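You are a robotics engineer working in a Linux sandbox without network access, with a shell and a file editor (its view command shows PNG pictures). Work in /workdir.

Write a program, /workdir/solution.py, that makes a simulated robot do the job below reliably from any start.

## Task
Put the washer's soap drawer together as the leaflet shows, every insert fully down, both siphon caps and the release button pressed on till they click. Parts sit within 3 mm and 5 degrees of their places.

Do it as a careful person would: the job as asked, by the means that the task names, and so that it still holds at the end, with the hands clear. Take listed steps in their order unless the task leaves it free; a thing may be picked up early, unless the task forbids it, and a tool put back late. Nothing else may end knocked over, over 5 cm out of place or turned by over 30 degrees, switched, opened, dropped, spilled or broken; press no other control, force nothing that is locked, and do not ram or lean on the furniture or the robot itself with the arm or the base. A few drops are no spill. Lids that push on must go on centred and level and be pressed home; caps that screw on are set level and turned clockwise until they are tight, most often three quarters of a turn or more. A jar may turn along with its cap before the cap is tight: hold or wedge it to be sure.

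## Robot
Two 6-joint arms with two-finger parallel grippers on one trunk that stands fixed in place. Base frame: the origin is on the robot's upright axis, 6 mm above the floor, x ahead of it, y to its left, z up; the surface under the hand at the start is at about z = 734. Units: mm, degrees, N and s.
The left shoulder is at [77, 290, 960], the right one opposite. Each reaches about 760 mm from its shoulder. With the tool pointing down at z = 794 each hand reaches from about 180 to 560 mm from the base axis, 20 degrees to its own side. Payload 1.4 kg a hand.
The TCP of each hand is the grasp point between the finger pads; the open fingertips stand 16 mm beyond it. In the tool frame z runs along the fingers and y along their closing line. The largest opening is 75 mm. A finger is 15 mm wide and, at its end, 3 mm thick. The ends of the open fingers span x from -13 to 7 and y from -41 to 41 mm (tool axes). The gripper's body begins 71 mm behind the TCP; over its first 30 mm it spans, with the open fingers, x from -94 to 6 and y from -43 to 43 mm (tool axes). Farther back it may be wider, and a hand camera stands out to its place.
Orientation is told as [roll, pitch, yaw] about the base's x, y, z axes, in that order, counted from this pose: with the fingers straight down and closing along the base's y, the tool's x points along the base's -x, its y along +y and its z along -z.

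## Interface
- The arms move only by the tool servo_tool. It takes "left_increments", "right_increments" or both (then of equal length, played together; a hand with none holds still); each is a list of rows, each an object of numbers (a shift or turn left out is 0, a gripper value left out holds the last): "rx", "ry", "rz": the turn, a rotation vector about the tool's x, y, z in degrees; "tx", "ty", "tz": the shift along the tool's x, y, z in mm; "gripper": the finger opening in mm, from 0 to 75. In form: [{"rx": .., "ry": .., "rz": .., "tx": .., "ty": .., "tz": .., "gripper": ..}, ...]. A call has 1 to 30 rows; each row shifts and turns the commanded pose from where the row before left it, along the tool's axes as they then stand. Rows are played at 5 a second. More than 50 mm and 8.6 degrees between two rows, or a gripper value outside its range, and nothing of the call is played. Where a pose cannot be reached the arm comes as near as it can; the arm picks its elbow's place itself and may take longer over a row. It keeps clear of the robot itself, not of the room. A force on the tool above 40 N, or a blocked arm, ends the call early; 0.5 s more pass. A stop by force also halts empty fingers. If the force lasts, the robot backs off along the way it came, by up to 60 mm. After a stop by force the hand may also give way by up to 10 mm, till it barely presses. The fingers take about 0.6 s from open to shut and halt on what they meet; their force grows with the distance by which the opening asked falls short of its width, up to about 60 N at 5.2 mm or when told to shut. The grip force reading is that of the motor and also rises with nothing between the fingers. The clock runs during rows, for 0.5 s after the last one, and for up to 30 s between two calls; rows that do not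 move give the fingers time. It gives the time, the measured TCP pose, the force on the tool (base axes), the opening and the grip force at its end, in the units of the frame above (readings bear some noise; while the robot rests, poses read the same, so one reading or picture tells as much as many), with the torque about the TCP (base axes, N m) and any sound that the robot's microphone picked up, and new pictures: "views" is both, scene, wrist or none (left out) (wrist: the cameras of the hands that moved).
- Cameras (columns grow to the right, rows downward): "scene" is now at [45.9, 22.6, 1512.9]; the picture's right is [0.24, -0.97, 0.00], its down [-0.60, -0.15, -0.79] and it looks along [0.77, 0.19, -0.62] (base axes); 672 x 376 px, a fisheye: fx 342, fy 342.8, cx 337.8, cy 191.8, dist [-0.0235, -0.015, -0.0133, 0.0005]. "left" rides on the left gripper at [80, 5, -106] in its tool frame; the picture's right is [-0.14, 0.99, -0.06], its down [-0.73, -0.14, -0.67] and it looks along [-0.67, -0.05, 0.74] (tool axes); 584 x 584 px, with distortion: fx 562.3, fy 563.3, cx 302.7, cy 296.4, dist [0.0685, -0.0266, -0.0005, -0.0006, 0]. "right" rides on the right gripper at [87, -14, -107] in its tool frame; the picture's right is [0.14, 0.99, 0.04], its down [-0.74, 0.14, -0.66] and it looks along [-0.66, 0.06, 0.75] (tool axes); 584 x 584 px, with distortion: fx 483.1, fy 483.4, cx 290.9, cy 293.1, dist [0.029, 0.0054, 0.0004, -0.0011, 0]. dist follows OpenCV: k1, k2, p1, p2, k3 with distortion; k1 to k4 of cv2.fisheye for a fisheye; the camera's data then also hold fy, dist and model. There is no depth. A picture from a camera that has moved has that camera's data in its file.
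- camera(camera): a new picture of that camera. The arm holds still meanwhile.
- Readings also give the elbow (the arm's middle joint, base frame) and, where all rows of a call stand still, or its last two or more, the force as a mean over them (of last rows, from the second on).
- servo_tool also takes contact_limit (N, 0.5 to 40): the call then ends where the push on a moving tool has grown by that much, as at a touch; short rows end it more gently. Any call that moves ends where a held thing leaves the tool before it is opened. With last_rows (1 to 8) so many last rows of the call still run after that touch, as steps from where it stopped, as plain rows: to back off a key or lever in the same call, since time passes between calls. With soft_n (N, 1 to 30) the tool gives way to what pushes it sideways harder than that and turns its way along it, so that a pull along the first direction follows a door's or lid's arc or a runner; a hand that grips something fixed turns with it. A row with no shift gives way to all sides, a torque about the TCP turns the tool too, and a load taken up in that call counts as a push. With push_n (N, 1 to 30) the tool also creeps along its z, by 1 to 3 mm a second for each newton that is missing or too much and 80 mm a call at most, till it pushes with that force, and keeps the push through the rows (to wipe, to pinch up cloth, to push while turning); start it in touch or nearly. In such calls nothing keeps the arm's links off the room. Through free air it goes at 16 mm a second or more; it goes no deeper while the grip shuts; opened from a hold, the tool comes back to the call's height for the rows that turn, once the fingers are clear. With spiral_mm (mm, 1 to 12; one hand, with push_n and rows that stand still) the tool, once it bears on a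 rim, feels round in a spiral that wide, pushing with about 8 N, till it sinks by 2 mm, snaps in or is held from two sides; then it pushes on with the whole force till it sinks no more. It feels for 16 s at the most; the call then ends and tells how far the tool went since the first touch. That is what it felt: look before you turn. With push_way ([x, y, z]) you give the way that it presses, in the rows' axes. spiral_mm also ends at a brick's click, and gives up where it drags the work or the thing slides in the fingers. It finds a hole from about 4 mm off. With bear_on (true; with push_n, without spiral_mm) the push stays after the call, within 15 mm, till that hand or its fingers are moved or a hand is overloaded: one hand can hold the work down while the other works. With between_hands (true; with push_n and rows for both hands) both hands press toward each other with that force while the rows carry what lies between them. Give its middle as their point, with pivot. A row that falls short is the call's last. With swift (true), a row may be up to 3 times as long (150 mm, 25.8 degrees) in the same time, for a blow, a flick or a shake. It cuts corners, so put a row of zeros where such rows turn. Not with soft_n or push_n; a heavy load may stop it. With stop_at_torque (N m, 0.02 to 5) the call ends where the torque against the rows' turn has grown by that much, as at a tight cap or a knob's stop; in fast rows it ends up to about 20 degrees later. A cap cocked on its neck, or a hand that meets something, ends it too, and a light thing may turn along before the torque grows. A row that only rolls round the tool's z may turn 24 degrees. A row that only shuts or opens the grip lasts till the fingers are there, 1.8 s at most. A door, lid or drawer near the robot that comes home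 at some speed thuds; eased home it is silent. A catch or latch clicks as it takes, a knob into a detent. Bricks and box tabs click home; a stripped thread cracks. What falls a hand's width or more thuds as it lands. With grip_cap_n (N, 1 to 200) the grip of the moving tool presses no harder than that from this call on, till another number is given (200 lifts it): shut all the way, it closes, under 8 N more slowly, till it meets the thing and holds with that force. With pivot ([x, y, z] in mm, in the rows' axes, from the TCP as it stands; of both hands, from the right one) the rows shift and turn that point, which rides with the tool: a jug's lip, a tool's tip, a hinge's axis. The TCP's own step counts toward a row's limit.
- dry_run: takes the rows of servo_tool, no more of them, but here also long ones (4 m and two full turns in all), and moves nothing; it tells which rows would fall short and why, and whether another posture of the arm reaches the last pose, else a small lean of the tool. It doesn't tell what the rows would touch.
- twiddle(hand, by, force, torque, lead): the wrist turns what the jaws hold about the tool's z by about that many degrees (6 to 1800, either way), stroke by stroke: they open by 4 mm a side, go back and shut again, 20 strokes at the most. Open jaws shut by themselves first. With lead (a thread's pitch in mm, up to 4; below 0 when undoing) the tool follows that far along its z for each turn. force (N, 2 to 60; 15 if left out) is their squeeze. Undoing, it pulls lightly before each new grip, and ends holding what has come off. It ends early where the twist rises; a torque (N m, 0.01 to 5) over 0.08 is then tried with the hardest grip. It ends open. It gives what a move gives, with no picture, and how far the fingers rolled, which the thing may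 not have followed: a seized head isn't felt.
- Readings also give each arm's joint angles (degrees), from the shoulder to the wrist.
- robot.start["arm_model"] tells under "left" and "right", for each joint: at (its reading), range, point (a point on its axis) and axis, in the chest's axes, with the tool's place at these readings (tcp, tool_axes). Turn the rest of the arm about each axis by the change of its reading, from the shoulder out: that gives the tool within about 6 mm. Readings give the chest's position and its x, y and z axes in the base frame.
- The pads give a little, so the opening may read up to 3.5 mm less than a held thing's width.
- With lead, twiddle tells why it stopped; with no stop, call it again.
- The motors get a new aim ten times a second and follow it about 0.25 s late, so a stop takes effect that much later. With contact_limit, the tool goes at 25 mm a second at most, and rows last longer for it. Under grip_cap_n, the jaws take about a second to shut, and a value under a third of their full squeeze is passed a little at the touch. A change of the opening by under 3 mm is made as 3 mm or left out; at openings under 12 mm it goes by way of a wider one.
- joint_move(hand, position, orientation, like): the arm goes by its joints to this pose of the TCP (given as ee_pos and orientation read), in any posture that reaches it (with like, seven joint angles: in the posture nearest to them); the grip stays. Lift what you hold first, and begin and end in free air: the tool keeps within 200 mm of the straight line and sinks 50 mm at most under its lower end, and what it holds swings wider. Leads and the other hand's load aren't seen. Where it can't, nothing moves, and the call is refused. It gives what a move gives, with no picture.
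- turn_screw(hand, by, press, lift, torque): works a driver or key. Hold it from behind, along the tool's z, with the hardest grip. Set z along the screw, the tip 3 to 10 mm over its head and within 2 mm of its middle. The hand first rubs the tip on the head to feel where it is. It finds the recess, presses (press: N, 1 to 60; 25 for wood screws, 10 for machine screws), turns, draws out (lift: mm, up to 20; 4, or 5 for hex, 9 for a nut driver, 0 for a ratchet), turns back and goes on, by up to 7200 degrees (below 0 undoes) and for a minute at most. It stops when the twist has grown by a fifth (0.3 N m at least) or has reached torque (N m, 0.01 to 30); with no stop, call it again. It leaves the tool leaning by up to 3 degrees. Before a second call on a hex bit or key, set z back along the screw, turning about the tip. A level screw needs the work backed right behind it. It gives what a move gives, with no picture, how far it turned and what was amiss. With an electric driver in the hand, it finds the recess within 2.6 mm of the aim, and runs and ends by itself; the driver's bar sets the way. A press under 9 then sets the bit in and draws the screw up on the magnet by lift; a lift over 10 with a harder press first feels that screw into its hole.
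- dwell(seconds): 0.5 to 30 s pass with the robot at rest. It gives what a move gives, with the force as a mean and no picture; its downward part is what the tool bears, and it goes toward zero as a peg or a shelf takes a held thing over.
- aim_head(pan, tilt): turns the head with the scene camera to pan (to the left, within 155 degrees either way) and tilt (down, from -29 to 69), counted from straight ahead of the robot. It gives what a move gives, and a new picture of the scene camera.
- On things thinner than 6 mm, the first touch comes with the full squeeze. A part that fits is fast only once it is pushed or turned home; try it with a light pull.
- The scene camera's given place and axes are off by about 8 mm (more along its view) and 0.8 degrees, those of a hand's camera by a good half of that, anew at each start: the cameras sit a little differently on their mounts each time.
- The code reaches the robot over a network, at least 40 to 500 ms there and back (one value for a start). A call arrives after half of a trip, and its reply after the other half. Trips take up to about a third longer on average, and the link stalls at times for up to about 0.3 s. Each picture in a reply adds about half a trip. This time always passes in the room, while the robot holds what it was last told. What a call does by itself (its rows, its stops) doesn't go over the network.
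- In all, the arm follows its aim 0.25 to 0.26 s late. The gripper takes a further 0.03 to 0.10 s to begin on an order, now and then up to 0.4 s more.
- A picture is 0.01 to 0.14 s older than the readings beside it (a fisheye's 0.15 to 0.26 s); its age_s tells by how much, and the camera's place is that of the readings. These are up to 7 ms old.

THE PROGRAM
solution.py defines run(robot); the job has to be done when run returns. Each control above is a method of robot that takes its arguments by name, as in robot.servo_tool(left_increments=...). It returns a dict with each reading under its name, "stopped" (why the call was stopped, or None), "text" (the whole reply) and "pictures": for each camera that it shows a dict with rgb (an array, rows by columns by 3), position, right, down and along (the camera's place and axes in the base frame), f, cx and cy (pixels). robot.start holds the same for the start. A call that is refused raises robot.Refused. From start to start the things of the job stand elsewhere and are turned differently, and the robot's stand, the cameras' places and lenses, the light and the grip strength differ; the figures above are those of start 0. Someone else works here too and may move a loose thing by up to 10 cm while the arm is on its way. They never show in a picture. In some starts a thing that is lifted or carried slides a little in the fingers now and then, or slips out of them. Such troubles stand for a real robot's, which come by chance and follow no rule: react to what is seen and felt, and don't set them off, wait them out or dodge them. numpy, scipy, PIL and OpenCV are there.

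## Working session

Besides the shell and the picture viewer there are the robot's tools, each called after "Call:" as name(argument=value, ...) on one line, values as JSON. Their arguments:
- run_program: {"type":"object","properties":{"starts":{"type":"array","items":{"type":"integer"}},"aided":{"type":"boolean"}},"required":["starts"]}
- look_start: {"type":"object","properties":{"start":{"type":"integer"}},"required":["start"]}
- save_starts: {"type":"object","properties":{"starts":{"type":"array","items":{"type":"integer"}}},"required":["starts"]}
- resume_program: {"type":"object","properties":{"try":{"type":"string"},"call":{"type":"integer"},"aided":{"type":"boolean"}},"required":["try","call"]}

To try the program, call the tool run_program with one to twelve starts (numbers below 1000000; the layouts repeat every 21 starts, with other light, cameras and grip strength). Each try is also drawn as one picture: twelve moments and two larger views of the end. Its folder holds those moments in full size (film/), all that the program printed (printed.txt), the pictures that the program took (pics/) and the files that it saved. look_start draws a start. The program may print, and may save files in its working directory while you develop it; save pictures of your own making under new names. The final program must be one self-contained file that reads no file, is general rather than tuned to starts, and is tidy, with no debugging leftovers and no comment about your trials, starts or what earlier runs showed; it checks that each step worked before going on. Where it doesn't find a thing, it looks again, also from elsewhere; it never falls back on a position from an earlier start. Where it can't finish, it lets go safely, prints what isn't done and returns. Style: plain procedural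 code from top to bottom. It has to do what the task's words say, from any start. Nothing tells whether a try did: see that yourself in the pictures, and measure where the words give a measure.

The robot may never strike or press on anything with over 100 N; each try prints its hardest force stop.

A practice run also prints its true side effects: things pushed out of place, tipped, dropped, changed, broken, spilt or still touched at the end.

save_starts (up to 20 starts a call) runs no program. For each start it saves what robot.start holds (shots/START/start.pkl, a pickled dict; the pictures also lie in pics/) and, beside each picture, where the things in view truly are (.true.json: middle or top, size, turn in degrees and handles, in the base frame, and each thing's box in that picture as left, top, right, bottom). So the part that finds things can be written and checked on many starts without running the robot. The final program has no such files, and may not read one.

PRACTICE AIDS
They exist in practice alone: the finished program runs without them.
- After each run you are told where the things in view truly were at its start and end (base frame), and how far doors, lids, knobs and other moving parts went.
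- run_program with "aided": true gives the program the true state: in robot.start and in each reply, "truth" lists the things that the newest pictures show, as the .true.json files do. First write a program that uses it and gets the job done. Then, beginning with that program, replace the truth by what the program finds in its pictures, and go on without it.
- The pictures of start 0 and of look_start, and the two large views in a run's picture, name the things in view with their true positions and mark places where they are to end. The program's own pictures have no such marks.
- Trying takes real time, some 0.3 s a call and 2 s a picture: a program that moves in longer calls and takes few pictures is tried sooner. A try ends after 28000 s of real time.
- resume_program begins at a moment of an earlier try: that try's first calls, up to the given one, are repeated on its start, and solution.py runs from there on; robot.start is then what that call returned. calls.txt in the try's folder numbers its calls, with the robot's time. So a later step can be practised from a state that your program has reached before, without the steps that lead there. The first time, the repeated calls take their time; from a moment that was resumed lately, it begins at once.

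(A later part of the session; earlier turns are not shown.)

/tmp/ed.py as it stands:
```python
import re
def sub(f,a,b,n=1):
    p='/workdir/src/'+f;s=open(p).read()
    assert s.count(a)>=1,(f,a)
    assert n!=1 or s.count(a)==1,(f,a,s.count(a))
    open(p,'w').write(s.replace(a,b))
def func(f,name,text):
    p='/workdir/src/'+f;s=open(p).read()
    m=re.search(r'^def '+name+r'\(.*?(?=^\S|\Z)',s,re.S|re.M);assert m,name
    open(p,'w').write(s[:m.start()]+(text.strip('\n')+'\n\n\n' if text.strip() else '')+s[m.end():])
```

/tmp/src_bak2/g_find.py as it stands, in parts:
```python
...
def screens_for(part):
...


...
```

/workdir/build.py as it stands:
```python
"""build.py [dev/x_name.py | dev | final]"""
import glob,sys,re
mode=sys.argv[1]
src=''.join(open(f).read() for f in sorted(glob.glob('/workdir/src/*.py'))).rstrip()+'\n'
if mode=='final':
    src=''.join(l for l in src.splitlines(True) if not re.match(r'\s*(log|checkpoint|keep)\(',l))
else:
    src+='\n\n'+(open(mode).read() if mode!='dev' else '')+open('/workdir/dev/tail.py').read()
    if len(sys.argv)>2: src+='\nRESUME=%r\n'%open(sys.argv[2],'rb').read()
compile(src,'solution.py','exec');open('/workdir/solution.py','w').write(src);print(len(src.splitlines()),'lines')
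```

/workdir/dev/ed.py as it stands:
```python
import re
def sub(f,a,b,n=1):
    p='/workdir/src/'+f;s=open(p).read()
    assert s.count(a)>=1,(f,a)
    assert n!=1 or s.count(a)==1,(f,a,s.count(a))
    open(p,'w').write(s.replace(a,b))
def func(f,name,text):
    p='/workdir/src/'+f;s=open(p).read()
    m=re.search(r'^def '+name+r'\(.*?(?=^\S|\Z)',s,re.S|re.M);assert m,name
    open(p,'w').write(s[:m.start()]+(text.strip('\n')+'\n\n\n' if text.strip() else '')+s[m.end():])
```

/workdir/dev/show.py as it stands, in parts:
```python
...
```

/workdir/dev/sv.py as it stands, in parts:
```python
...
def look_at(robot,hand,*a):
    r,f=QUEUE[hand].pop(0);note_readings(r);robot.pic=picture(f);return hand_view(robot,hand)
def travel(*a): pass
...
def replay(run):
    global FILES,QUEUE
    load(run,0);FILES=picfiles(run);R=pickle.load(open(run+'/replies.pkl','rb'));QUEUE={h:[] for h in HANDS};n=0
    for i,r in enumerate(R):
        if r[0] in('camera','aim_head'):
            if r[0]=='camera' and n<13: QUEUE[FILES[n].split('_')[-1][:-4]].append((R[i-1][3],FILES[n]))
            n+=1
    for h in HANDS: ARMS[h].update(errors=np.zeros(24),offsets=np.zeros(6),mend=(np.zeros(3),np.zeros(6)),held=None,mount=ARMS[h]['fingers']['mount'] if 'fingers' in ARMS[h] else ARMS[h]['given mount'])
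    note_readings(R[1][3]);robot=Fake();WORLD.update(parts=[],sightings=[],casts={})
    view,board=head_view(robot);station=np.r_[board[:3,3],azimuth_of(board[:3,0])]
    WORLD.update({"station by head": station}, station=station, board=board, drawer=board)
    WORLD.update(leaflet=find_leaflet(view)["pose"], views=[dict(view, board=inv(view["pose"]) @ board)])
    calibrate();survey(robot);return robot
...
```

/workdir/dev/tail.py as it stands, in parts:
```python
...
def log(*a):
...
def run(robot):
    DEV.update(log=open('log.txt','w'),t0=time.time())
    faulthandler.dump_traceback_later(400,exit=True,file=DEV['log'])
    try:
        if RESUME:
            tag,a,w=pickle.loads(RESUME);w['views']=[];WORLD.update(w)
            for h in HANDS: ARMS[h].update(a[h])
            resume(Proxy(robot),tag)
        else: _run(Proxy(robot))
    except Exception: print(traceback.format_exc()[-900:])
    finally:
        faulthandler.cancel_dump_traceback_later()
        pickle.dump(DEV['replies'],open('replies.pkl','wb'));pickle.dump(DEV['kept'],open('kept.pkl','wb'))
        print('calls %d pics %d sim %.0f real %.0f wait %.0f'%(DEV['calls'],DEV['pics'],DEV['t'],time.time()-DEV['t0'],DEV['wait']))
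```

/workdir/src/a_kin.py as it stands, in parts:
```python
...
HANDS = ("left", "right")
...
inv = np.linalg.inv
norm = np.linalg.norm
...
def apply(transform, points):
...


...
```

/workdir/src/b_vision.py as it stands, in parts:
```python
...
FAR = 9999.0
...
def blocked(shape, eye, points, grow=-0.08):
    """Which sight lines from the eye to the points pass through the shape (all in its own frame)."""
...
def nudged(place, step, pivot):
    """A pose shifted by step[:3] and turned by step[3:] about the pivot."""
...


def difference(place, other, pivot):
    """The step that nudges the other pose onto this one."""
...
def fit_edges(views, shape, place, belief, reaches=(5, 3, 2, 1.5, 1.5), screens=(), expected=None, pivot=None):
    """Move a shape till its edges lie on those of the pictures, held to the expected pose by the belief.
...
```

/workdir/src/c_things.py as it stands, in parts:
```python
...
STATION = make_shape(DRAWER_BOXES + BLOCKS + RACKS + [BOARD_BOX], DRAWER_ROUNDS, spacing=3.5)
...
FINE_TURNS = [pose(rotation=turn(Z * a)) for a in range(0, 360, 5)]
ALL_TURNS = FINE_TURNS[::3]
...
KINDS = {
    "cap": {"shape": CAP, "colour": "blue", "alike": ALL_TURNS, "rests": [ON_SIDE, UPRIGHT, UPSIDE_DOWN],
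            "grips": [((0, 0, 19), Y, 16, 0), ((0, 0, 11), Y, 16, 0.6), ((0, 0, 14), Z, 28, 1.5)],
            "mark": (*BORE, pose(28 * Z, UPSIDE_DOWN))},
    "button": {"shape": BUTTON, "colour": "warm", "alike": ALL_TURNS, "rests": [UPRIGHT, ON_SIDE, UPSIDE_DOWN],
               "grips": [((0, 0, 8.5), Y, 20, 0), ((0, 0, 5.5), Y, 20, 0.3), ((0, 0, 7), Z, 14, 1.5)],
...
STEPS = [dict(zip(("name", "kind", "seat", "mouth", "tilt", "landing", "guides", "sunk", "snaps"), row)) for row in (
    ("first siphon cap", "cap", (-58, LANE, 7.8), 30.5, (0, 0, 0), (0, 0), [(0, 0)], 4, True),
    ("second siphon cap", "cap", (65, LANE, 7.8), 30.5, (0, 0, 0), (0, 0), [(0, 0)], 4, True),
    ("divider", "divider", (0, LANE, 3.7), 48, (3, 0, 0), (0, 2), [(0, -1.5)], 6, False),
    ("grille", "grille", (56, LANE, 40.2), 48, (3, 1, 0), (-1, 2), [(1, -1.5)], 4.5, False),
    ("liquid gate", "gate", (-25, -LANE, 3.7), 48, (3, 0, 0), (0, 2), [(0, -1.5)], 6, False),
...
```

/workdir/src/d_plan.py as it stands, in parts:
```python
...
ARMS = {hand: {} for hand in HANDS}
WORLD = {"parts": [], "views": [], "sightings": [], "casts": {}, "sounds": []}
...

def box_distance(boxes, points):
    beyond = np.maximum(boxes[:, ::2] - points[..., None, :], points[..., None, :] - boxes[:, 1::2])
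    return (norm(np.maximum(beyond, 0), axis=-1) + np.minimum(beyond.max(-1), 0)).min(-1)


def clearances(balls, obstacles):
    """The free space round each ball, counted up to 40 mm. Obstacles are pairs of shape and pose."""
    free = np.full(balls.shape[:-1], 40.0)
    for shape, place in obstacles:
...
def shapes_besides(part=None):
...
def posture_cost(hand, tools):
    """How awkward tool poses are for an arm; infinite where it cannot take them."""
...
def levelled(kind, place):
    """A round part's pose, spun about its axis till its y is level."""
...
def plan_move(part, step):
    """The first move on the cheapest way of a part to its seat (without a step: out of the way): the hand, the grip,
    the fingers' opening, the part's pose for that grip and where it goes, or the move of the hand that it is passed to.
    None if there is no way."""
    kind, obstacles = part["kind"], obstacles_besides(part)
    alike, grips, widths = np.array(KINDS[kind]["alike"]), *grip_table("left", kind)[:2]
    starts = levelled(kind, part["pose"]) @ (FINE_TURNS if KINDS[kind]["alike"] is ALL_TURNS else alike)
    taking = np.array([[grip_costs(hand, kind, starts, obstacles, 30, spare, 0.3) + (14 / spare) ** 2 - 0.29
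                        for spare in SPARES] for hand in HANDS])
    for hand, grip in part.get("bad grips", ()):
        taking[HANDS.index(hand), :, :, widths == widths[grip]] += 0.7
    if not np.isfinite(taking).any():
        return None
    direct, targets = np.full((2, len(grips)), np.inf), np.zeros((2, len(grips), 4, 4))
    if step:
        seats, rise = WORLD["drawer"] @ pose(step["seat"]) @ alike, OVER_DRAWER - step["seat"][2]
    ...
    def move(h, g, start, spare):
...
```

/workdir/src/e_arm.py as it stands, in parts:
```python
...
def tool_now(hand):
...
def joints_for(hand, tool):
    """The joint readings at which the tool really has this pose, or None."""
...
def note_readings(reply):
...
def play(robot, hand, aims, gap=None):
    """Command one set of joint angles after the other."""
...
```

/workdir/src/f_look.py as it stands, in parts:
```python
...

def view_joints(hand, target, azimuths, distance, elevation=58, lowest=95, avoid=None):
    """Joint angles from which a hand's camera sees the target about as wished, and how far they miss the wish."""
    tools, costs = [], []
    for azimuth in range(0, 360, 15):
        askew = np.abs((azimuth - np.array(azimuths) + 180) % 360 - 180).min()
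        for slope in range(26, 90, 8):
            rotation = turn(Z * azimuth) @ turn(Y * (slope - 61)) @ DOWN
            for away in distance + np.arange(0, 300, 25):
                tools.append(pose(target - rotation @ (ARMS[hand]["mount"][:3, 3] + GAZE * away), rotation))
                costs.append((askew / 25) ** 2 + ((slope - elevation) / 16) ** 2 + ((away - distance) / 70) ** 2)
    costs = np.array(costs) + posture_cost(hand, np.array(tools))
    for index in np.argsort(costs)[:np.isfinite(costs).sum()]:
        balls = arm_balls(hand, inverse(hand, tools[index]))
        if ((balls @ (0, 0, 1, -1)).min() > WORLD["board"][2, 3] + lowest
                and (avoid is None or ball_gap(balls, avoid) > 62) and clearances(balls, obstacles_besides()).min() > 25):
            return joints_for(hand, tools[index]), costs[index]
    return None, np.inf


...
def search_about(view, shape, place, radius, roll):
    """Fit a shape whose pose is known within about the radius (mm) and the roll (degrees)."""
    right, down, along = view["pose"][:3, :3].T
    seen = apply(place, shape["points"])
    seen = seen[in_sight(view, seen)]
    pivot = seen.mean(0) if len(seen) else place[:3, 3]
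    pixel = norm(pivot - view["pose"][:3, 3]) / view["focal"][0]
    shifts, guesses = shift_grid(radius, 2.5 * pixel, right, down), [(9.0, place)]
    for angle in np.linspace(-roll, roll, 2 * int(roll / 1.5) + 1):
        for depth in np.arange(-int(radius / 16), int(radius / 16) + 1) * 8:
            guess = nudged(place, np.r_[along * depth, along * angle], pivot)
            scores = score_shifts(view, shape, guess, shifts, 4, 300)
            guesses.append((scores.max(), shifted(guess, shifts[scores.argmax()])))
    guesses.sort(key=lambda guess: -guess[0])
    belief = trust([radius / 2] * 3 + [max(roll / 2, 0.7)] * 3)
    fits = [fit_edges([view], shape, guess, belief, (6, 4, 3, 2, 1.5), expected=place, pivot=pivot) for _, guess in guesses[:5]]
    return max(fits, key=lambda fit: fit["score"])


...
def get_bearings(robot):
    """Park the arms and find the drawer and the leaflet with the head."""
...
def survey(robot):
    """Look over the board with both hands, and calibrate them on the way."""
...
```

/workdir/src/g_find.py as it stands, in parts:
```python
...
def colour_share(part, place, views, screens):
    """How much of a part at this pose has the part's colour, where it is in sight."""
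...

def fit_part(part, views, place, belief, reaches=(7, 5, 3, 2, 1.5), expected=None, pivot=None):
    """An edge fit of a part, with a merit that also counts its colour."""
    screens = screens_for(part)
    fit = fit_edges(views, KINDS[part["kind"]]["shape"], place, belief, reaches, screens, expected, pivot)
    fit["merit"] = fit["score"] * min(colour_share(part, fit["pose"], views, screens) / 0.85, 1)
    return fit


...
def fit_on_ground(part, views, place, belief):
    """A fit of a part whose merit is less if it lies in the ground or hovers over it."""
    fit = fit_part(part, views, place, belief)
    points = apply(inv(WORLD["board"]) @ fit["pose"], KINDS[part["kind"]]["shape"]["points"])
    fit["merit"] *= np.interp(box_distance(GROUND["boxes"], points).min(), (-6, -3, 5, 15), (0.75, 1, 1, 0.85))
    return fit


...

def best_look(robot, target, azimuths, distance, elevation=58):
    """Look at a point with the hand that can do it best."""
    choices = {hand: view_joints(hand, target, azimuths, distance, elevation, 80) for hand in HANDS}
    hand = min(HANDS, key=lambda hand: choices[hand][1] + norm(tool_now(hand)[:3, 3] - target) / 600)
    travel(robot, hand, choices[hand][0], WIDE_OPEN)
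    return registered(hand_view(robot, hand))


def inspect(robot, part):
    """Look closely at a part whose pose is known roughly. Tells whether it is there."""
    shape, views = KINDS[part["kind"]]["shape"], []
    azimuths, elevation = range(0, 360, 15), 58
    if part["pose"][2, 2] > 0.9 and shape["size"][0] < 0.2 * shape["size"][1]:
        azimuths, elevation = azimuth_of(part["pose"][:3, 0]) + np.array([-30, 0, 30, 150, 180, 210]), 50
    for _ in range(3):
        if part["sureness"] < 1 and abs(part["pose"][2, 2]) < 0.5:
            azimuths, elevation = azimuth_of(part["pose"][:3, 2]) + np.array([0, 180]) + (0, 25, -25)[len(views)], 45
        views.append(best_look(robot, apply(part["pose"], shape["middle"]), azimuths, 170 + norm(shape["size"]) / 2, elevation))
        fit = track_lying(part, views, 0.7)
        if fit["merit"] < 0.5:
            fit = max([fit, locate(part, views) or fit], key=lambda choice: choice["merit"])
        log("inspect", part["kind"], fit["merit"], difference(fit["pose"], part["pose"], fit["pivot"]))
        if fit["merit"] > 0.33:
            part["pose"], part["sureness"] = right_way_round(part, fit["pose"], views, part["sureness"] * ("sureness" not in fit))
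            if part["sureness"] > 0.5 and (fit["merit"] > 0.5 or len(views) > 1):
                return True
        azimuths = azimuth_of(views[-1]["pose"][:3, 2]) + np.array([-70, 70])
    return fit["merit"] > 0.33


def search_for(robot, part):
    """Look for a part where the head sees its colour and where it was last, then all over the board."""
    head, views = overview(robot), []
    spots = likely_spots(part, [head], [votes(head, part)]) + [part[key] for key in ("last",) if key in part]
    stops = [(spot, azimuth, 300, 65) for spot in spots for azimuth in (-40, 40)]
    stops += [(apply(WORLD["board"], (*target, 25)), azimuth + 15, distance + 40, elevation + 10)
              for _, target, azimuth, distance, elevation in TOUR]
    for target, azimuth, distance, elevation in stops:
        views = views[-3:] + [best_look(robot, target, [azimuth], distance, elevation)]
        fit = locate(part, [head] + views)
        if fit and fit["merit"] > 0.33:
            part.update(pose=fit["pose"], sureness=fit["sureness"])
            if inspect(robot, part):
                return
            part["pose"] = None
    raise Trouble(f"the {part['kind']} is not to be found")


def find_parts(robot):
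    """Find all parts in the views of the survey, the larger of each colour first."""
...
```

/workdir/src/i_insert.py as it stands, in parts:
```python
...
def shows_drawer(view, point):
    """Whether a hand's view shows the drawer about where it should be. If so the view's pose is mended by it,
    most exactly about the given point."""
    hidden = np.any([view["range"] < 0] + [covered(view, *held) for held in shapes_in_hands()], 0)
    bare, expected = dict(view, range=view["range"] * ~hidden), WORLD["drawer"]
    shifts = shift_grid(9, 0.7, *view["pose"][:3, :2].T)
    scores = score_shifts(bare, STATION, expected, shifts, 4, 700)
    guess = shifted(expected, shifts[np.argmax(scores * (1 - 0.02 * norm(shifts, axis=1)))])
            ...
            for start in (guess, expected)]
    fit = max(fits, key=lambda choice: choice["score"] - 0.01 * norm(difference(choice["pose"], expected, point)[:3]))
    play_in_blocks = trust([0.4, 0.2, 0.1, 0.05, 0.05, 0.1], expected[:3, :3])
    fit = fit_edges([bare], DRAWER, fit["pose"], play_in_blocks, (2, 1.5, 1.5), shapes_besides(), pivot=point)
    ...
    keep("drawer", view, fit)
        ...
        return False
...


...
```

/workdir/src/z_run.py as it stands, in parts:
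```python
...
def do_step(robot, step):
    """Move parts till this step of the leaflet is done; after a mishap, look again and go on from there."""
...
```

View /tmp/m.png

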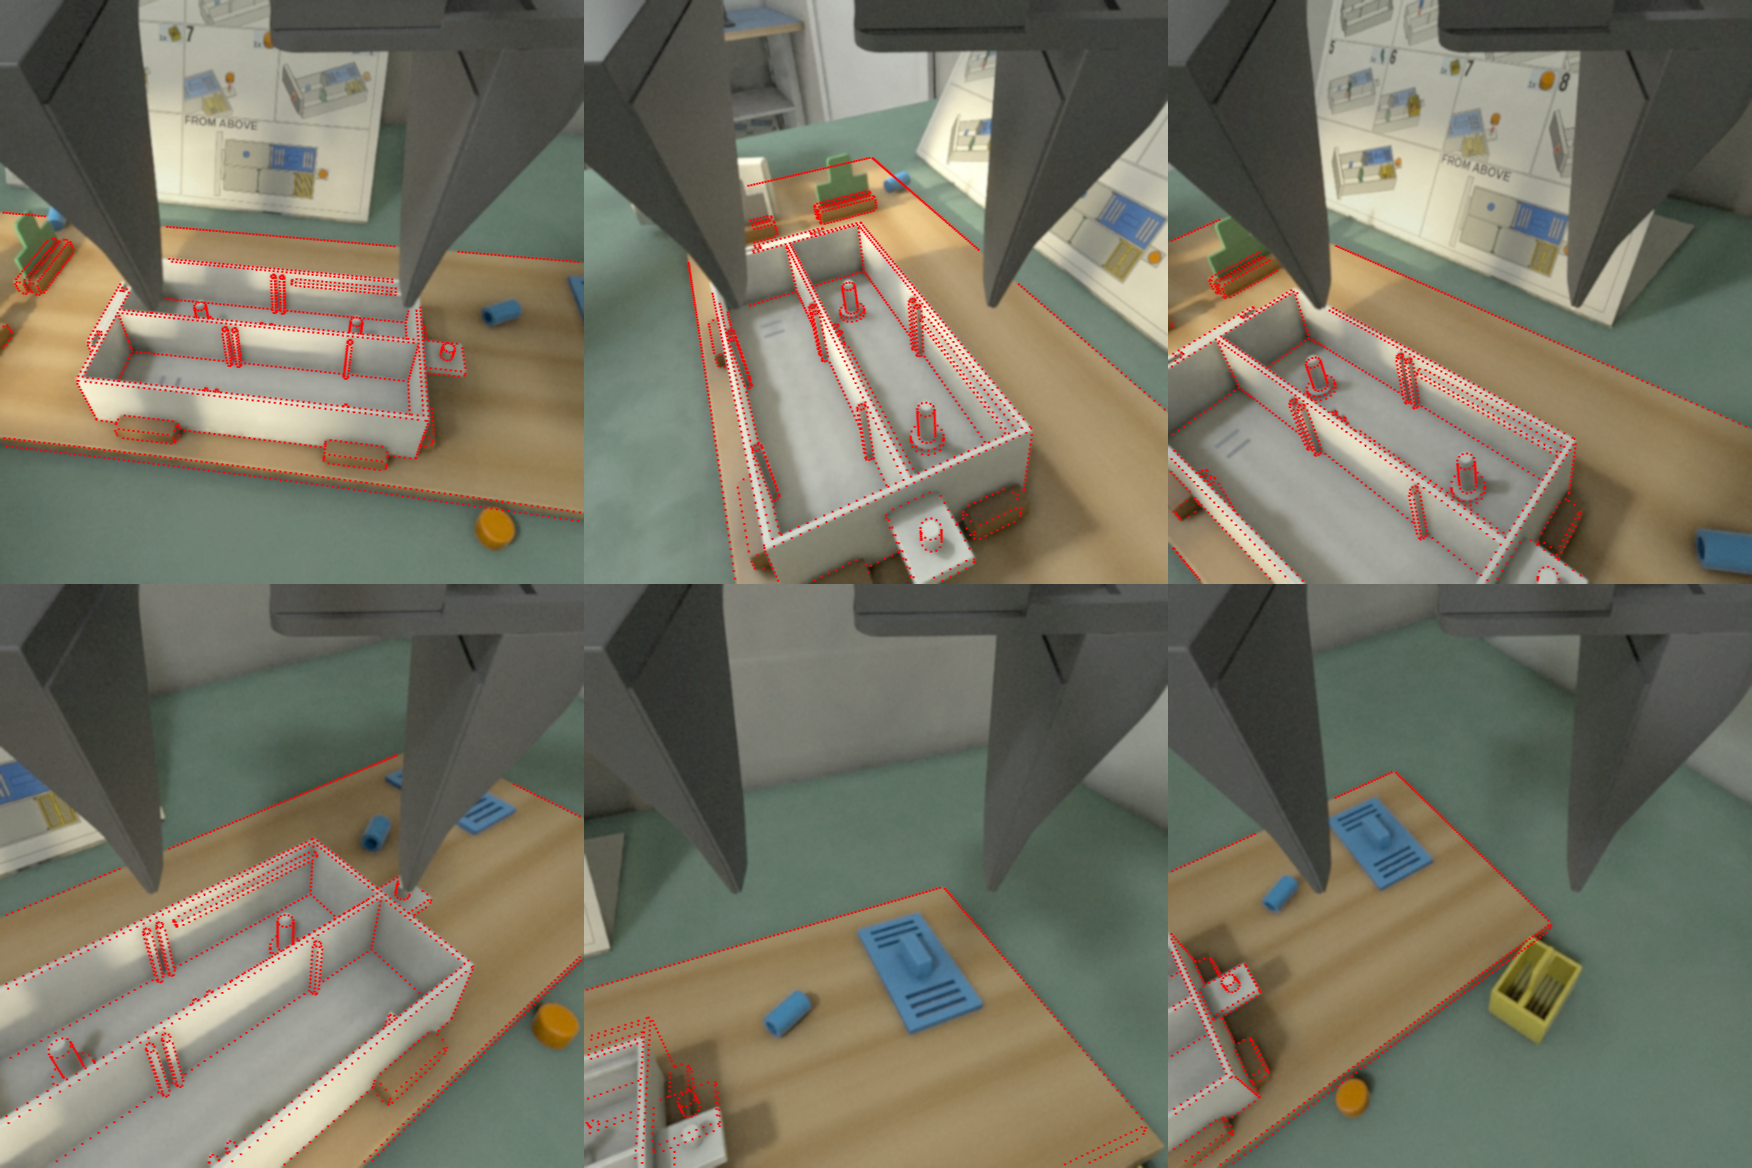

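```bash
cd /workdir && cat > /tmp/e4.py <<'E'
exec(open('/workdir/dev/ed.py').read())
sub('f_look.py','''    fits = [fit_edges([view], shape, guess, belief, (6, 4, 3, 2, 1.5), expected=place, pivot=pivot) for _, guess in guesses[:5]]
    return max(fits, key=lambda fit: fit["score"])
''','''    starts, fits = [guess for _, guess in guesses[:5]], []
    for reaches in ((7, 6, 4, 3, 2, 1.5), (10, 9, 8, 7, 6, 5, 4, 3, 2, 1.5), (8, 7, 6, 5, 4, 3, 2, 1.5)):
        fits += [fit_edges([view], shape, start, belief, reaches, shapes_besides(), place, pivot) for start in starts]
        fits.sort(key=lambda fit: -fit["score"])
        starts = [fits[0]["pose"]]
    return fits[0]
''')
func('d_plan.py','box_distance','''
def box_distance(boxes, points):
    distance = FAR
    for box in boxes:
        beyond = np.maximum(box[::2] - points, points - box[1::2])
        distance = np.minimum(distance, norm(np.maximum(beyond, 0), axis=-1) + np.minimum(beyond.max(-1), 0))
    return distance
''')
sub('d_plan.py','''    starts = levelled(kind, part["pose"]) @ (FINE_TURNS if KINDS[kind]["alike"] is ALL_TURNS else alike)
''','''    rolls = KINDS[kind]["alike"] is ALL_TURNS and abs(part["pose"][2, 2]) < 0.3
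    starts = levelled(kind, part["pose"]) @ (FINE_TURNS if rolls else alike)
''')
sub('g_find.py','''def fit_part(part, views, place, belief, reaches=(7, 5, 3, 2, 1.5), expected=None, pivot=None):
    """An edge fit of a part, with a merit that also counts its colour."""''','''def fit_part(part, views, place, belief, reaches=(7, 5, 3, 2, 1.5), expected=None, pivot=None):
    """An edge fit of a part, with a merit that also counts its colour; less so where it is expected, as sheen pales it."""''')
sub('g_find.py','''fit["score"] * min(colour_share(part, fit["pose"], views, screens) / 0.85, 1)''','''fit["score"] * np.interp(colour_share(part, fit["pose"], views, screens), (0, 0.85),
                                            (0 if expected is None else 0.7, 1))''')
sub('i_insert.py','''    play_in_blocks = trust''','''    if fit["score"] < 0.48:
        fit = max(fit, search_about(bare, STATION, expected, 16, 1.5), key=lambda choice: choice["score"])
    play_in_blocks = trust''')
E
python /tmp/e4.py; sed -i "s/real %.0f wait %.0f'%(DEV\['calls'\],DEV\['pics'\],DEV\['t'\],time.time()-DEV\['t0'\],DEV\['wait'\]))/real %.0f wait %.0f mem %d'%(DEV['calls'],DEV['pics'],DEV['t'],time.time()-DEV['t0'],DEV['wait'],__import__('resource').getrusage(0).ru_maxrss\/1000))/" dev/tail.py; tail -2 dev/tail.py; cat dev/aim.py; (python dev/sv.py runs/022_start13 runs/022_start12 runs/022_start11 > /tmp/sv1.txt &  python dev/aim.py runs/022_start13 2>&1 | tail -40 | cut -c1-170; wait); cat /tmp/sv1.txt
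```

```text
        pickle.dump(DEV['replies'],open('replies.pkl','wb'));pickle.dump(DEV['kept'],open('kept.pkl','wb'))
        print('calls %d pics %d sim %.0f real %.0f wait %.0f mem %d'%(DEV['calls'],DEV['pics'],DEV['t'],time.time()-DEV['t0'],DEV['wait'],__import__('resource').getrusage(0).ru_maxrss/1000))
"""aim.py run... : replays take_aim on kept views and compares with the truth"""
exec(open('/workdir/dev/load.py').read())
VERB=int(os.environ.get('V',0));ONLY=os.environ.get('K')
if os.environ.get('X'): exec(open(os.environ['X']).read())
ALL={}
for run in sys.argv[1:]:
    K=pickle.load(open(run+'/kept.pkl','rb'));R=pickle.load(open(run+'/replies.pkl','rb'))
    states=sorted(int(f[-8:-4]) for f in glob.glob(run+'/state_*.pkl'));cur=None;E={}
    for call in sorted({k[1] for k in K if k[0]=='drawer'}):
        ds=[k for k in K if k[1]==call and k[0]=='drawer'];ts=[k for k in K if k[1]==call and k[0]=='track']
        if not ts or len(ts[0][8])==1: continue
        t=ts[0];kind=t[2];hand=ds[0][2]['camera']
        if ONLY and kind not in ONLY or len(E.get((kind,hand),[]))>=(20 if kind=='panel' else 8): continue
        s=max(i for i,c in enumerate(states) if c<=call)
        if s!=cur:
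            cur=s;load(run,s)
            v0=t[3][0]
            if v0['camera']!=hand: cur=None;continue
            ih=inv(v0['pose']@inv(ARMS[hand]['mount']))@t[5]
            G,W,_=grip_table(hand,kind);g=int(np.argmin([norm(difference(ih,inv(x),PINCH)) for x in G]))
            part=[p for p in WORLD['parts'] if p['kind']==kind and not p.get('done')][0]
            part.update(pose=None,in_hand=ih,grip=g,width=W[g]);ARMS[hand]['held']=part
        views={d[2]['camera']:fat(run,d[2]) for d in ds}
        for h,v in views.items(): ARMS[h].update(q=v['q'],gap=v['gap'])
        def hand_view(robot,h): return dict(views[h],pose=tool_now(h)@ARMS[h]['mount'])
        radius=7 if len(t[7])>100 else 3
        try: ok=take_aim(None,list(views),radius)
        except Trouble as e: ok=str(e)
        T=[x for r in R[call-len(views):call] for x in r[3].get('truth',[]) or []]
        d=[x for x in T if x['name']=='soap drawer'];ps=[x for x in T if x['name']==NAME[kind]]
        if not d or not ps: continue
        D=pose(d[0]['centre'],turn(Z*d[0]['yaw']))@pose((-11.5,0,-24))
        est=inv(WORLD['drawer'])@tool_now(hand)@part['in_hand'];c=apply(est,KINDS[kind]['shape']['middle'])
        p=min(ps,key=lambda p:norm(apply(inv(D),p['centre'])-c))
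        e=np.r_[c-apply(inv(D),p['centre']),(azimuth_of(est[:3,0])-p['yaw']+d[0]['yaw']+45)%90-45]
        if VERB or ok is not True: print(run,call,kind,ok,radius,'ERR',e)
        E.setdefault((kind,hand),[]).append(e);ALL.setdefault(kind,[]).append(e)
    for k,e in E.items(): print(run,k,len(e),'mean',np.mean(e,0),'sd',np.std(e,0),'max',np.abs(e).max(0))
for k,e in ALL.items(): print('ALL',k,len(e),'mean',np.mean(e,0).round(2).tolist(),'sd',np.std(e,0).round(2).tolist())
runs/022_start13 ('cap', 'left') 2 mean [  0.7   1.1  -0.6 -38.1] sd [0.2 0.7 0.4 0.3] max [ 1.   1.8  1.  38.4]
runs/022_start13 ('cap', 'right') 2 mean [-0.2 -0.1 -1.1 13.3] sd [1.7 0.2 0.  0. ] max [ 2.   0.3  1.1 13.3]
runs/022_start13 ('divider', 'left') 3 mean [ 0.8  0.3 -0.   0.1] sd [0.4 0.  0.4 0.3] max [1.2 0.3 0.5 0.4]
runs/022_start13 ('grille', 'right') 3 mean [ 0.5 -0.1  0.2 -0.2] sd [0.1 0.3 0.2 0. ] max [0.7 0.5 0.5 0.2]
runs/022_start13 ('gate', 'left') 2 mean [ 0.4  0.9  0.6 -0.1] sd [0.1 0.5 0.5 0. ] max [0.5 1.4 1.1 0.2]
runs/022_start13 ('strainer', 'right') 4 mean [ 0.2 -1.1 -1.5 -0.3] sd [0.5 0.3 0.2 0.4] max [1.  1.6 1.8 0.9]
runs/022_start13 ('button', 'right') 2 mean [  0.3  -0.4  -0.3 -23.1] sd [0.2 0.3 0.1 0.1] max [ 0.5  0.7  0.4 23.2]
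runs/022_start13 ('panel', 'left') 4 mean [-0.1  0.7  0.1 -0.6] sd [0.3 0.2 0.9 0.1] max [0.5 1.  1.7 0.8]
ALL cap 4 mean [0.25, 0.5, -0.86, -12.4] sd [1.32, 0.81, 0.39, 25.66]
ALL divider 3 mean [0.76, 0.27, -0.01, 0.12] sd [0.35, 0.01, 0.36, 0.29]
ALL grille 3 mean [0.54, -0.1, 0.25, -0.22] sd [0.1, 0.29, 0.25, 0.01]
ALL gate 2 mean [0.42, 0.91, 0.63, -0.11] sd [0.12, 0.48, 0.45, 0.04]
ALL strainer 4 mean [0.22, -1.12, -1.48, -0.34] sd [0.51, 0.31, 0.25, 0.37]
ALL button 2 mean [0.31, -0.43, -0.31, -23.08] sd [0.23, 0.3, 0.14, 0.13]
ALL panel 4 mean [-0.15, 0.67, 0.08, -0.59] sd [0.3, 0.24, 0.93, 0.14]
022_start13 0.60 0.63 0.62 0.60 0.53 0.63 0.64 0.63 0.58 0.77 0.70 0.59 40s [-0.9 -0.2  0.  -1.2 -2.1 -1.2] [-1.7  0.4  0.9  2.7 -0.4 -4.7]
022_start12 0.59 0.67 0.62 0.58 0.63 0.65 0.67 0.65 0.62 0.78 0.67 0.64 45s [ 1.3  0.4  0.8  2.1 -0.5 -1.1] [ 1.2 -0.   0.6 -1.4  0.5 -1.2]
022_start11 0.63 0.68 0.64 0.63 0.63 0.63 0.63 0.63 0.63 0.68 0.63 0.62 38s [ 1.3  0.2  0.  -1.4 -1.4 -0.2] [ 0.8  0.   0.  -3.5 -0.6  0.6]
```

```bash
cd /workdir && python - <<'E'
s=open('dev/sv.py').read()
s=s.replace("note_readings(r);robot.pic","note_readings(r);ARMS[hand]['q']=ARMS[hand]['q']+EXTRA[hand];robot.pic").replace("    global FILES,QUEUE\n","    global FILES,QUEUE,EXTRA\n    EXTRA={h:np.random.randn(6)*(1,.7,.7,2.5,2.5,2.5)*float(os.environ.get('E',0)) for h in HANDS}\n")
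open('dev/sv.py','w').write(s)
E
(E=1.2 python dev/sv.py runs/022_* runs/019_* > /tmp/sv2.txt 2>&1 &) ; sed -n '/checkpoint first/,$p' runs/022_start11/log.txt | head -24 | cut -c1-150; sed -n '/checkpoint first/,$p' runs/022_start10/log.txt | head -24 | cut -c1-150;  awk -F/ '$1>=375 && $1<=430' runs/022_start1/log.txt | grep -v "drawer" | cut -c1-130; S=2 G=1 python dev/show.py runs/022_start11 31 33 p14 p15; cp /tmp/m.png /tmp/m1.png; S=2 python dev/show.py runs/022_start10 31 33 44
```

```text
29/13 checkpoint first siphon cap
31/14   registered 0.66 1235 [ 0.1 -1.2 -0.9 -0.1  0.2 -0.2]
31/14    spot cap [520.  255.  753.9] [0] 0.05 0.44
31/14 inspect cap 0.0 [-0.5 -0.4  0.   0.   0.  -0.2]
33/15   registered 0.65 822 [-0.2  0.5  0.6  0.3 -0.1  0.1]
33/15    spot cap [525.  255.  753.9] [0 1] 0.02 0.39
33/15 inspect cap 0.0 [-0.4 -0.4  0.  -0.   0.  -0.2]
35/16   registered 0.65 209 [-0.9 -0.8  0.3  0.1  0.4 -0.1]
35/16 inspect cap 0.73 [-0.2 -0.1  0.2  0.   0.  -0.7]
35/16    end 1 0.52 0.33
35/16   plan cost 11.75
35/16 PLAN first siphon cap cap left False False 42.0 [-15, -15] [519.3 262.5 762.1] [ 347.  -152.1  749.9]
37/17   registered 0.63 295 [-0.6  1.1 -1.5 -0.5 -0.2  0.3]
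39/17   descend [-1.5 -1.2  2.8] 0.74
45/17 gripped 13.9 [ 0.1 -0.9  5.8  1.   0.5 -0.1]
47/17 lift [-0.5  0.7 -2.2]
50/18   registered 0.47 72 [ 0.5  0.1 -1.2 -0.1 -0.1  0.1]
50/18 in hand 1 0.63 55 [ 1.4  0.   4.1 -0.   1.1 -0. ]
52/18 down [-5.8  1.  -0.1  0.7  0.4 -0.3] [ 1.3 -0.1  6.4]
56/18 checkpoint first siphon cap
58/19   registered 0.5 142 [-0.2 -0.8  1.1 -0.1 -0.1 -0. ]
58/19 inspect cap 0.69 [ 0.3  1.1 -0.3 -0.  -0.   0.7]
58/19    end -1 0.62 0.96
58/19   plan cost 7.14
29/13 checkpoint first siphon cap
31/14   registered 0.58 219 [-1.4  2.5  5.5 -0.1 -0.1  0.6]
31/14 inspect cap 0.55 [ 1.6  3.  -0.2 -0.  -0.  -1.4]
31/14    end -1 0.3 0.94
31/14   plan cost 7.77
31/14 PLAN first siphon cap cap left False False 42.0 [-45, 35] [598.6 175.4 748.7] [339.1 126.8 729.3]
33/15   registered 0.45 126 [-1.5 -0.4  1.3  0.8  0.   0.3]
33/15 take cap 0.37 97 [-4.6  1.  -1.5 -0.  -0.   4.6]
36/15   descend [-3.3  0.8 -0.2] 1.85
39/15 gripped 14.4 [-0.4  1.5  2.5 -0.4  0.7  0.1]
41/15 lift [ 0.8  0.1 -2.3]
44/16   registered 0.28 172 [-0.4  0.5  1.3 -0.  -0.1 -0. ]
44/16 in hand 1 0.35 41 [-0.6  0.   3.3  0.   1.8  0. ]
44/16 in hand 1 0.7 27 [-4.3 -0.   9.4  0.   4.8 -0. ]
46/16 down [-2.   1.4  2.5  0.7  0.8 -0.3] [-2.2  1.9  3.4]
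50/16 checkpoint first siphon cap
52/17   registered 0.68 743 [-0.2  0.8  0.2 -0.2 -0.2  0.1]
52/17 inspect cap 0.78 [ 1.2 -9.8  0.5 -0.  -0.   0. ]
52/17    end -1 0.83 0.97
52/17   plan cost 1.43
52/17 PLAN first siphon cap cap right True False 42.0 [-20, -20] [339.5 120.8 729.5] [480.3  -4.3 748.8]
55/18   registered 0.55 157 [ 1.  -1.4  0.6  0.2 -0.1 -0.3]
55/18 take cap 0.71 98 [ 2.4 -0.7  0.1  0.   0.   0.2]
57/18   descend [-1.  -1.1 -2.4] 0
375/85   descend [-0.5 -0.6 -0.3] 0
377/85 gripped 18.9 [-1.2 -0.9 -0.2  0.1  0.3  0.2]
379/85 lift [-0.6  0.8 -1.7]
384/87 in hand 2 0.66 86 [ 0.1  0.  -0.4  0.  -1.9  0. ]
385/87 lined up [-1.6 -0.2  0.   0.1 -0.5 -0.1] [-0.3  4.5  8.4  0.4  0.1  0.1]
387/89 in hand 2 0.74 85 [ 0.   0.  -0.3 -0.  -2.1  0. ]
391/89 lined up [ 0.2  0.3  0.   0.5 -0.8  0. ] [-0.1  2.6  8.4  0.2 -0.3 -0. ]
392/89   land 1.1 [-0.2  2.   6.5  0.1 -0.3 -0. ] [0.3 0.1 1.6]
393/89   land 1.1 [-0.1  1.6  4.9  0.1 -0.3 -0. ] [-0.1  0.6  1.2]
394/89   land 1.1 [ 0.2  0.8  2.5 -0.  -0.4 -0. ] [0.4 0.6 1.2]
395/89   land 1.1 [ 0.9 -1.2 -2.7 -0.7 -0.6 -0. ] [-1.9  0.4  1.8]
396/89   land 1.1 [ 0.8 -1.4 -9.2 -1.2 -0.6  0. ] [-5.1 -1.8  1.1]
397/89   push 0.0 [ 0.   0.2  0.7 -0.2  0.2 -0.1] [4.9 1.8 1. ] 18.9
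398/89   push 4.0 [ 1.2 -0.1 -0.7 -0.  -0.3 -0.1] [5.4 0.  7. ] 18.9
399/89   push 8.0 [ 0.6 -1.2 -1.9 -0.2 -0.1 -0.1] [-2.3 -1.9 11. ] 18.9
400/89 !! None ['heard: snap']
400/89   push 12.0 [ 2.3 -1.4 -4.  -0.4 -0.3 -0.3] [-1.9 -1.6 13.8] 18.9
401/89 !! None ['heard: pop']
401/89 relaxed [ 0.5  0.4  0.8 -0.3  0.5 -0.3]
403/89 lift [-0.5  0.4 -1.7]
408/91 in hand 2 0.64 88 [ 0.2  0.  -0.6  0.  -2.3  0. ]
409/91 lined up [-0.8  0.5  0.   0.1 -0.8  0.2] [ 0.2  3.7  8.8  0.2  0.1 -0.2]
411/93 in hand 2 0.69 86 [ 0.1  0.  -0.4  0.  -2.4  0. ]
415/93 lined up [-0.6 -0.1  0.  -0.6 -0.9  0. ] [-0.5  4.  10.   0.3  0.9 -0. ]
416/93   land 1.1 [-0.2  3.5  8.1  0.1  0.8  0. ] [-1.  -0.4  1.3]
417/93   land 1.1 [-0.3  3.9  8.1  0.2  0.8  0. ] [-1.  -0.3  1.6]
418/93   land 1.45 [ 0.2  1.2 -0.9 -0.8  0.7 -0. ] [-2.8 -0.9  1.2]
419/93   land 1.45 [ 0.6  1.5 -1.4 -0.9  0.5 -0. ] [-7.2 -0.6  3.7]
421/95 in hand 2 0.67 89 [ 0.1  0.  -0.4  0.  -2.4 -0. ]
421/95   on rim [-0.7  0.9 -1.1 -0.8  0.5  0.1]
422/95   feel 1.3 [ 0.  -0.1 -1.4 -1.   0.5  0.1] [-2.5 -0.7  4.1]
423/95   feel 1.9 [ 1.8 -2.4 -6.5 -1.6  0.1  0. ] [1.1 1.5 1.3]
424/95   land 1.1 [ 1.  -1.3 -8.6 -1.5  0.2  0.1] [-5.5 -0.1  1.8]
425/95   push 0.0 [-1.   0.2  1.3 -0.1  0.3 -0.1] [5.9 1.8 1.2] 18.9
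426/95   push 4.0 [-0.1 -0.2  0.  -0.1  0.2 -0.1] [0.3 0.3 3.1] 18.9
427/95   push 8.0 [ 0.7 -0.7 -1.5 -0.1  0.1 -0.3] [ 1.2  0.1 12.5] 18.9
428/95 !! None ['heard: snap']
428/95   push 12.0 [ 1.9 -1.5 -3.4 -0.2 -0.2 -0.2] [ 0.3  0.3 13.8] 18.9
429/95 relaxed [ 0.8 -0.  -0.7 -0.1  0.2 -0.2]
```

View /tmp/m1.png

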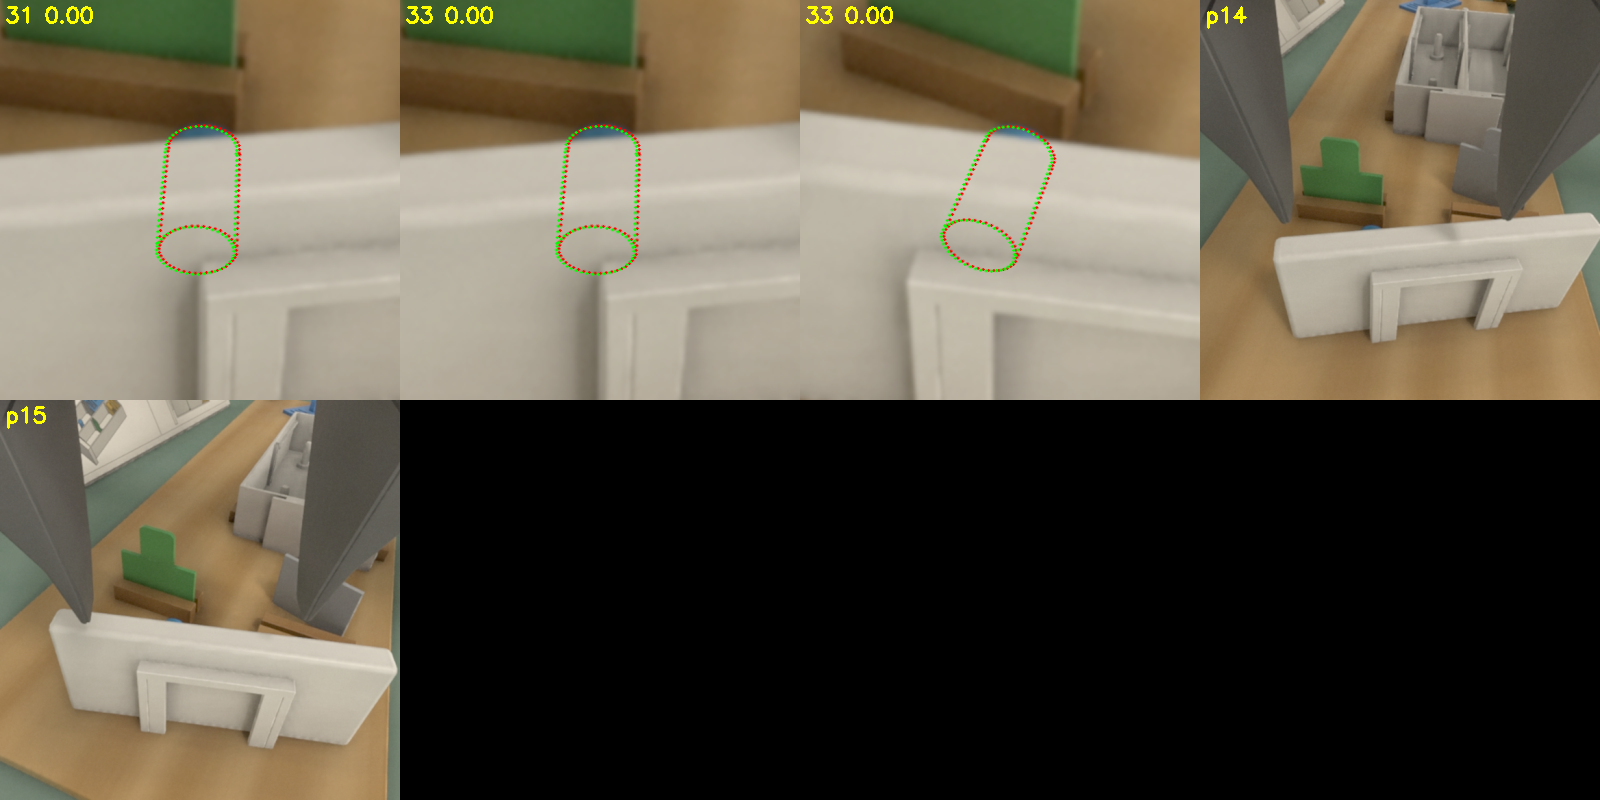

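View /tmp/m.png

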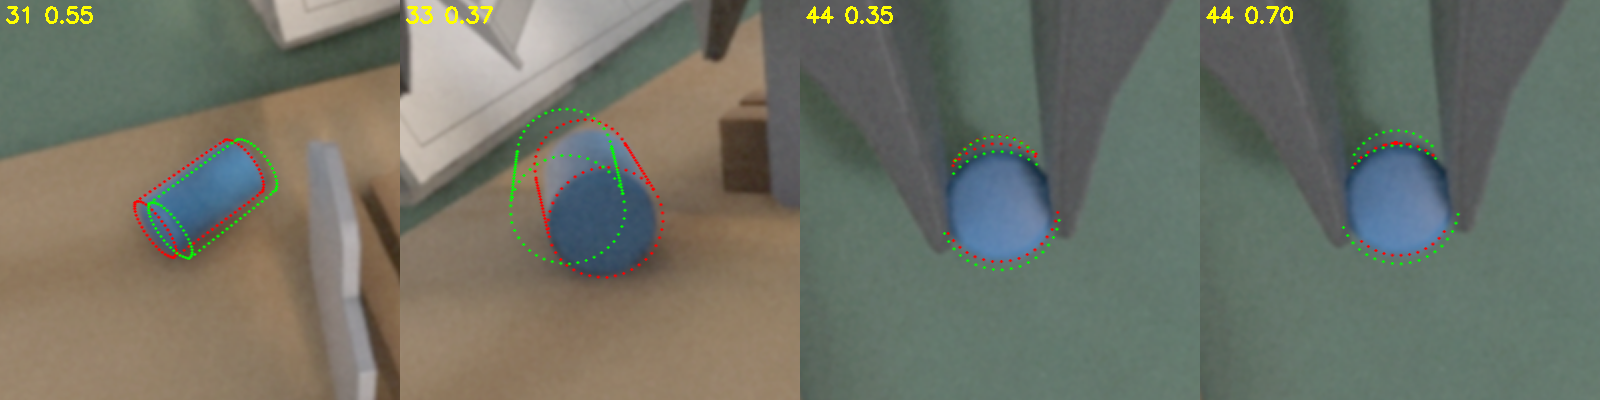

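```bash
cd /workdir && cat > /tmp/e5.py <<'E'
exec(open('/workdir/dev/ed.py').read())
sub('f_look.py','''def view_joints(hand, target, azimuths, distance, elevation=58, lowest=95, avoid=None):
    """Joint angles from which a hand's camera sees the target about as wished, and how far they miss the wish."""''','''def view_joints(hand, target, azimuths, distance, elevation=58, lowest=95, avoid=None, screens=()):
    """Joint angles from which a hand's camera sees the target past the screens about as wished,
    and how far they miss the wish."""''')
sub('f_look.py','''    costs = np.array(costs) + posture_cost(hand, np.array(tools))
''','''    costs, eyes = np.array(costs) + posture_cost(hand, np.array(tools)), (tools @ ARMS[hand]["mount"])[:, :3, 3]
    for shape, place in screens:
        costs += sum(6 * blocked(shape, apply(inv(place), target), apply(inv(place), eyes), grow) for grow in (0, 5))
''')
sub('g_find.py','''def best_look(robot, target, azimuths, distance, elevation=58):''','''def best_look(robot, target, azimuths, distance, elevation, screens):''')
sub('g_find.py','''distance, elevation, 80) for hand in HANDS}''','''distance, elevation, 80, screens=screens) for hand in HANDS}''')
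sub('g_find.py','''azimuths, 170 + norm(shape["size"]) / 2, elevation))''','''azimuths, 170 + norm(shape["size"]) / 2,
                               elevation, screens_for(part)))''')
sub('g_find.py','''best_look(robot, target, [azimuth], distance, elevation)]''','''best_look(robot, target + 10 * Z, [azimuth], distance, elevation, screens_for(part))]''')
E
python /tmp/e5.py; cat > dev/x_drop.py <<'E'
DROP={'divider','gate','grille','strainer','panel'}
DROPPED=set();_take=take
def take(robot,part,move):
    _take(robot,part,move)
    if part['kind'] in DROP and part['kind'] not in DROPPED and move['final']:
        DROPPED.add(part['kind']);h=move['hand'];rng=np.random.default_rng(int(abs(move['start'][1,3]))//10+SEED)
        a=tool_now(h);b=move['target']@inv(part['in_hand']);b[2,3]=a[2,3]+35;a[2,3]+=35;f=min(rng.uniform(0,1.1),1)
        travel(robot,h,joints_for(h,nudged(a,difference(b,a,a[:3,3])*f,a[:3,3])))
        log('DROP',part['kind'],f)
        play(robot,h,[ARMS[h]['aim']]*2,part['width']+10);play(robot,h,[ARMS[h]['aim']]*2,0)
SEED=0
def run(robot):
    get_bearings(robot);survey(robot);find_parts(robot)
    for step in STEPS:
        if step['kind'] in DROP:
            try: do_step(robot,step)
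            except Trouble as e:
                print('FAILED',step['name'],e);log('FAILED',e)
                for p in WORLD['parts']:
                    if p['kind']==step['kind']: p['done']=True
def resume(robot,tag):
    DROP.clear();do_step(robot,[s for s in STEPS if s['name']==tag][0])
E
python build.py dev/x_drop.py; sleep 400; cat /tmp/sv2.txt
```

```text
2157 lines
022_start1 0.64 0.71 0.69 0.58 0.57 0.68 0.66 0.66 0.66 0.73 0.66 0.63 42s [ 0.9 -0.6 -0.2  0.3  2.4  4.2] [ 3.3 -0.7 -0.6  2.5 -2.3  7.1]
022_start10 0.63 0.71 0.63 0.65 0.64 0.66 0.67 0.71 0.62 0.72 0.61 0.69 40s [ 0.2  0.3  0.1  4.1 -5.2 -1.6] [-0.4 -0.2  1.4  4.2  2.   0.9]
022_start11 0.63 0.68 0.64 0.63 0.63 0.63 0.63 0.63 0.63 0.68 0.63 0.62 38s [ 1.6  0.3  1.6  4.5 -0.7 -0.4] [ 1.1 -0.3  0.1 -2.2 -0.4  0.6]
022_start12 0.59 0.67 0.62 0.58 0.63 0.65 0.67 0.65 0.62 0.78 0.67 0.64 42s [ 1.3  0.8  0.9  0.1 -2.1 -0.5] [ 1.1 -0.1  0.8 -4.   5.5 -3.9]
022_start13 0.60 0.63 0.62 0.60 0.52 0.63 0.64 0.63 0.58 0.77 0.70 0.59 39s [-0.1 -0.3 -0.6 -2.  -6.8  0.8] [-1.6 -1.1  2.2  6.4 -0.9 -6.7]
022_start2 0.66 0.70 0.70 0.64 0.64 0.67 0.65 0.64 0.65 0.68 0.63 0.63 44s [-0.9  0.5  1.5  3.8  1.1 -0. ] [-0.4 -0.4 -0.  -0.4  0.7 -3. ]
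022_start3 0.63 0.72 0.65 0.60 0.68 0.66 0.63 0.61 0.61 0.72 0.65 0.63 41s [1.6 1.7 0.7 2.5 3.4 5.4] [ 2.1  1.3  0.9 -2.9  0.3 -0.6]
019_start4 0.69 0.70 0.62 0.67 0.56 0.67 0.68 0.65 0.65 0.77 0.66 0.66 42s [-3.5 -0.5 -0.6 -2.6 -3.2 -1.6] [-1.3 -0.7  2.1  3.4  3.3 -0. ]
019_start5 0.62 0.64 0.62 0.59 0.52 0.68 0.66 0.66 0.64 0.67 0.67 0.64 39s [ 0.4  0.4  0.8 -1.5 -2.6 -1. ] [-0.8  0.5  1.1  1.9  3.8 -0.6]
019_start6 0.63 0.67 0.63 0.61 0.71 0.68 0.69 0.65 0.62 0.73 0.64 0.64 38s [-0.6  0.9  0.5  2.4 -0.2 -9.5] [-1.  -0.5 -0.2  1.1 -2.5 -4.1]
```

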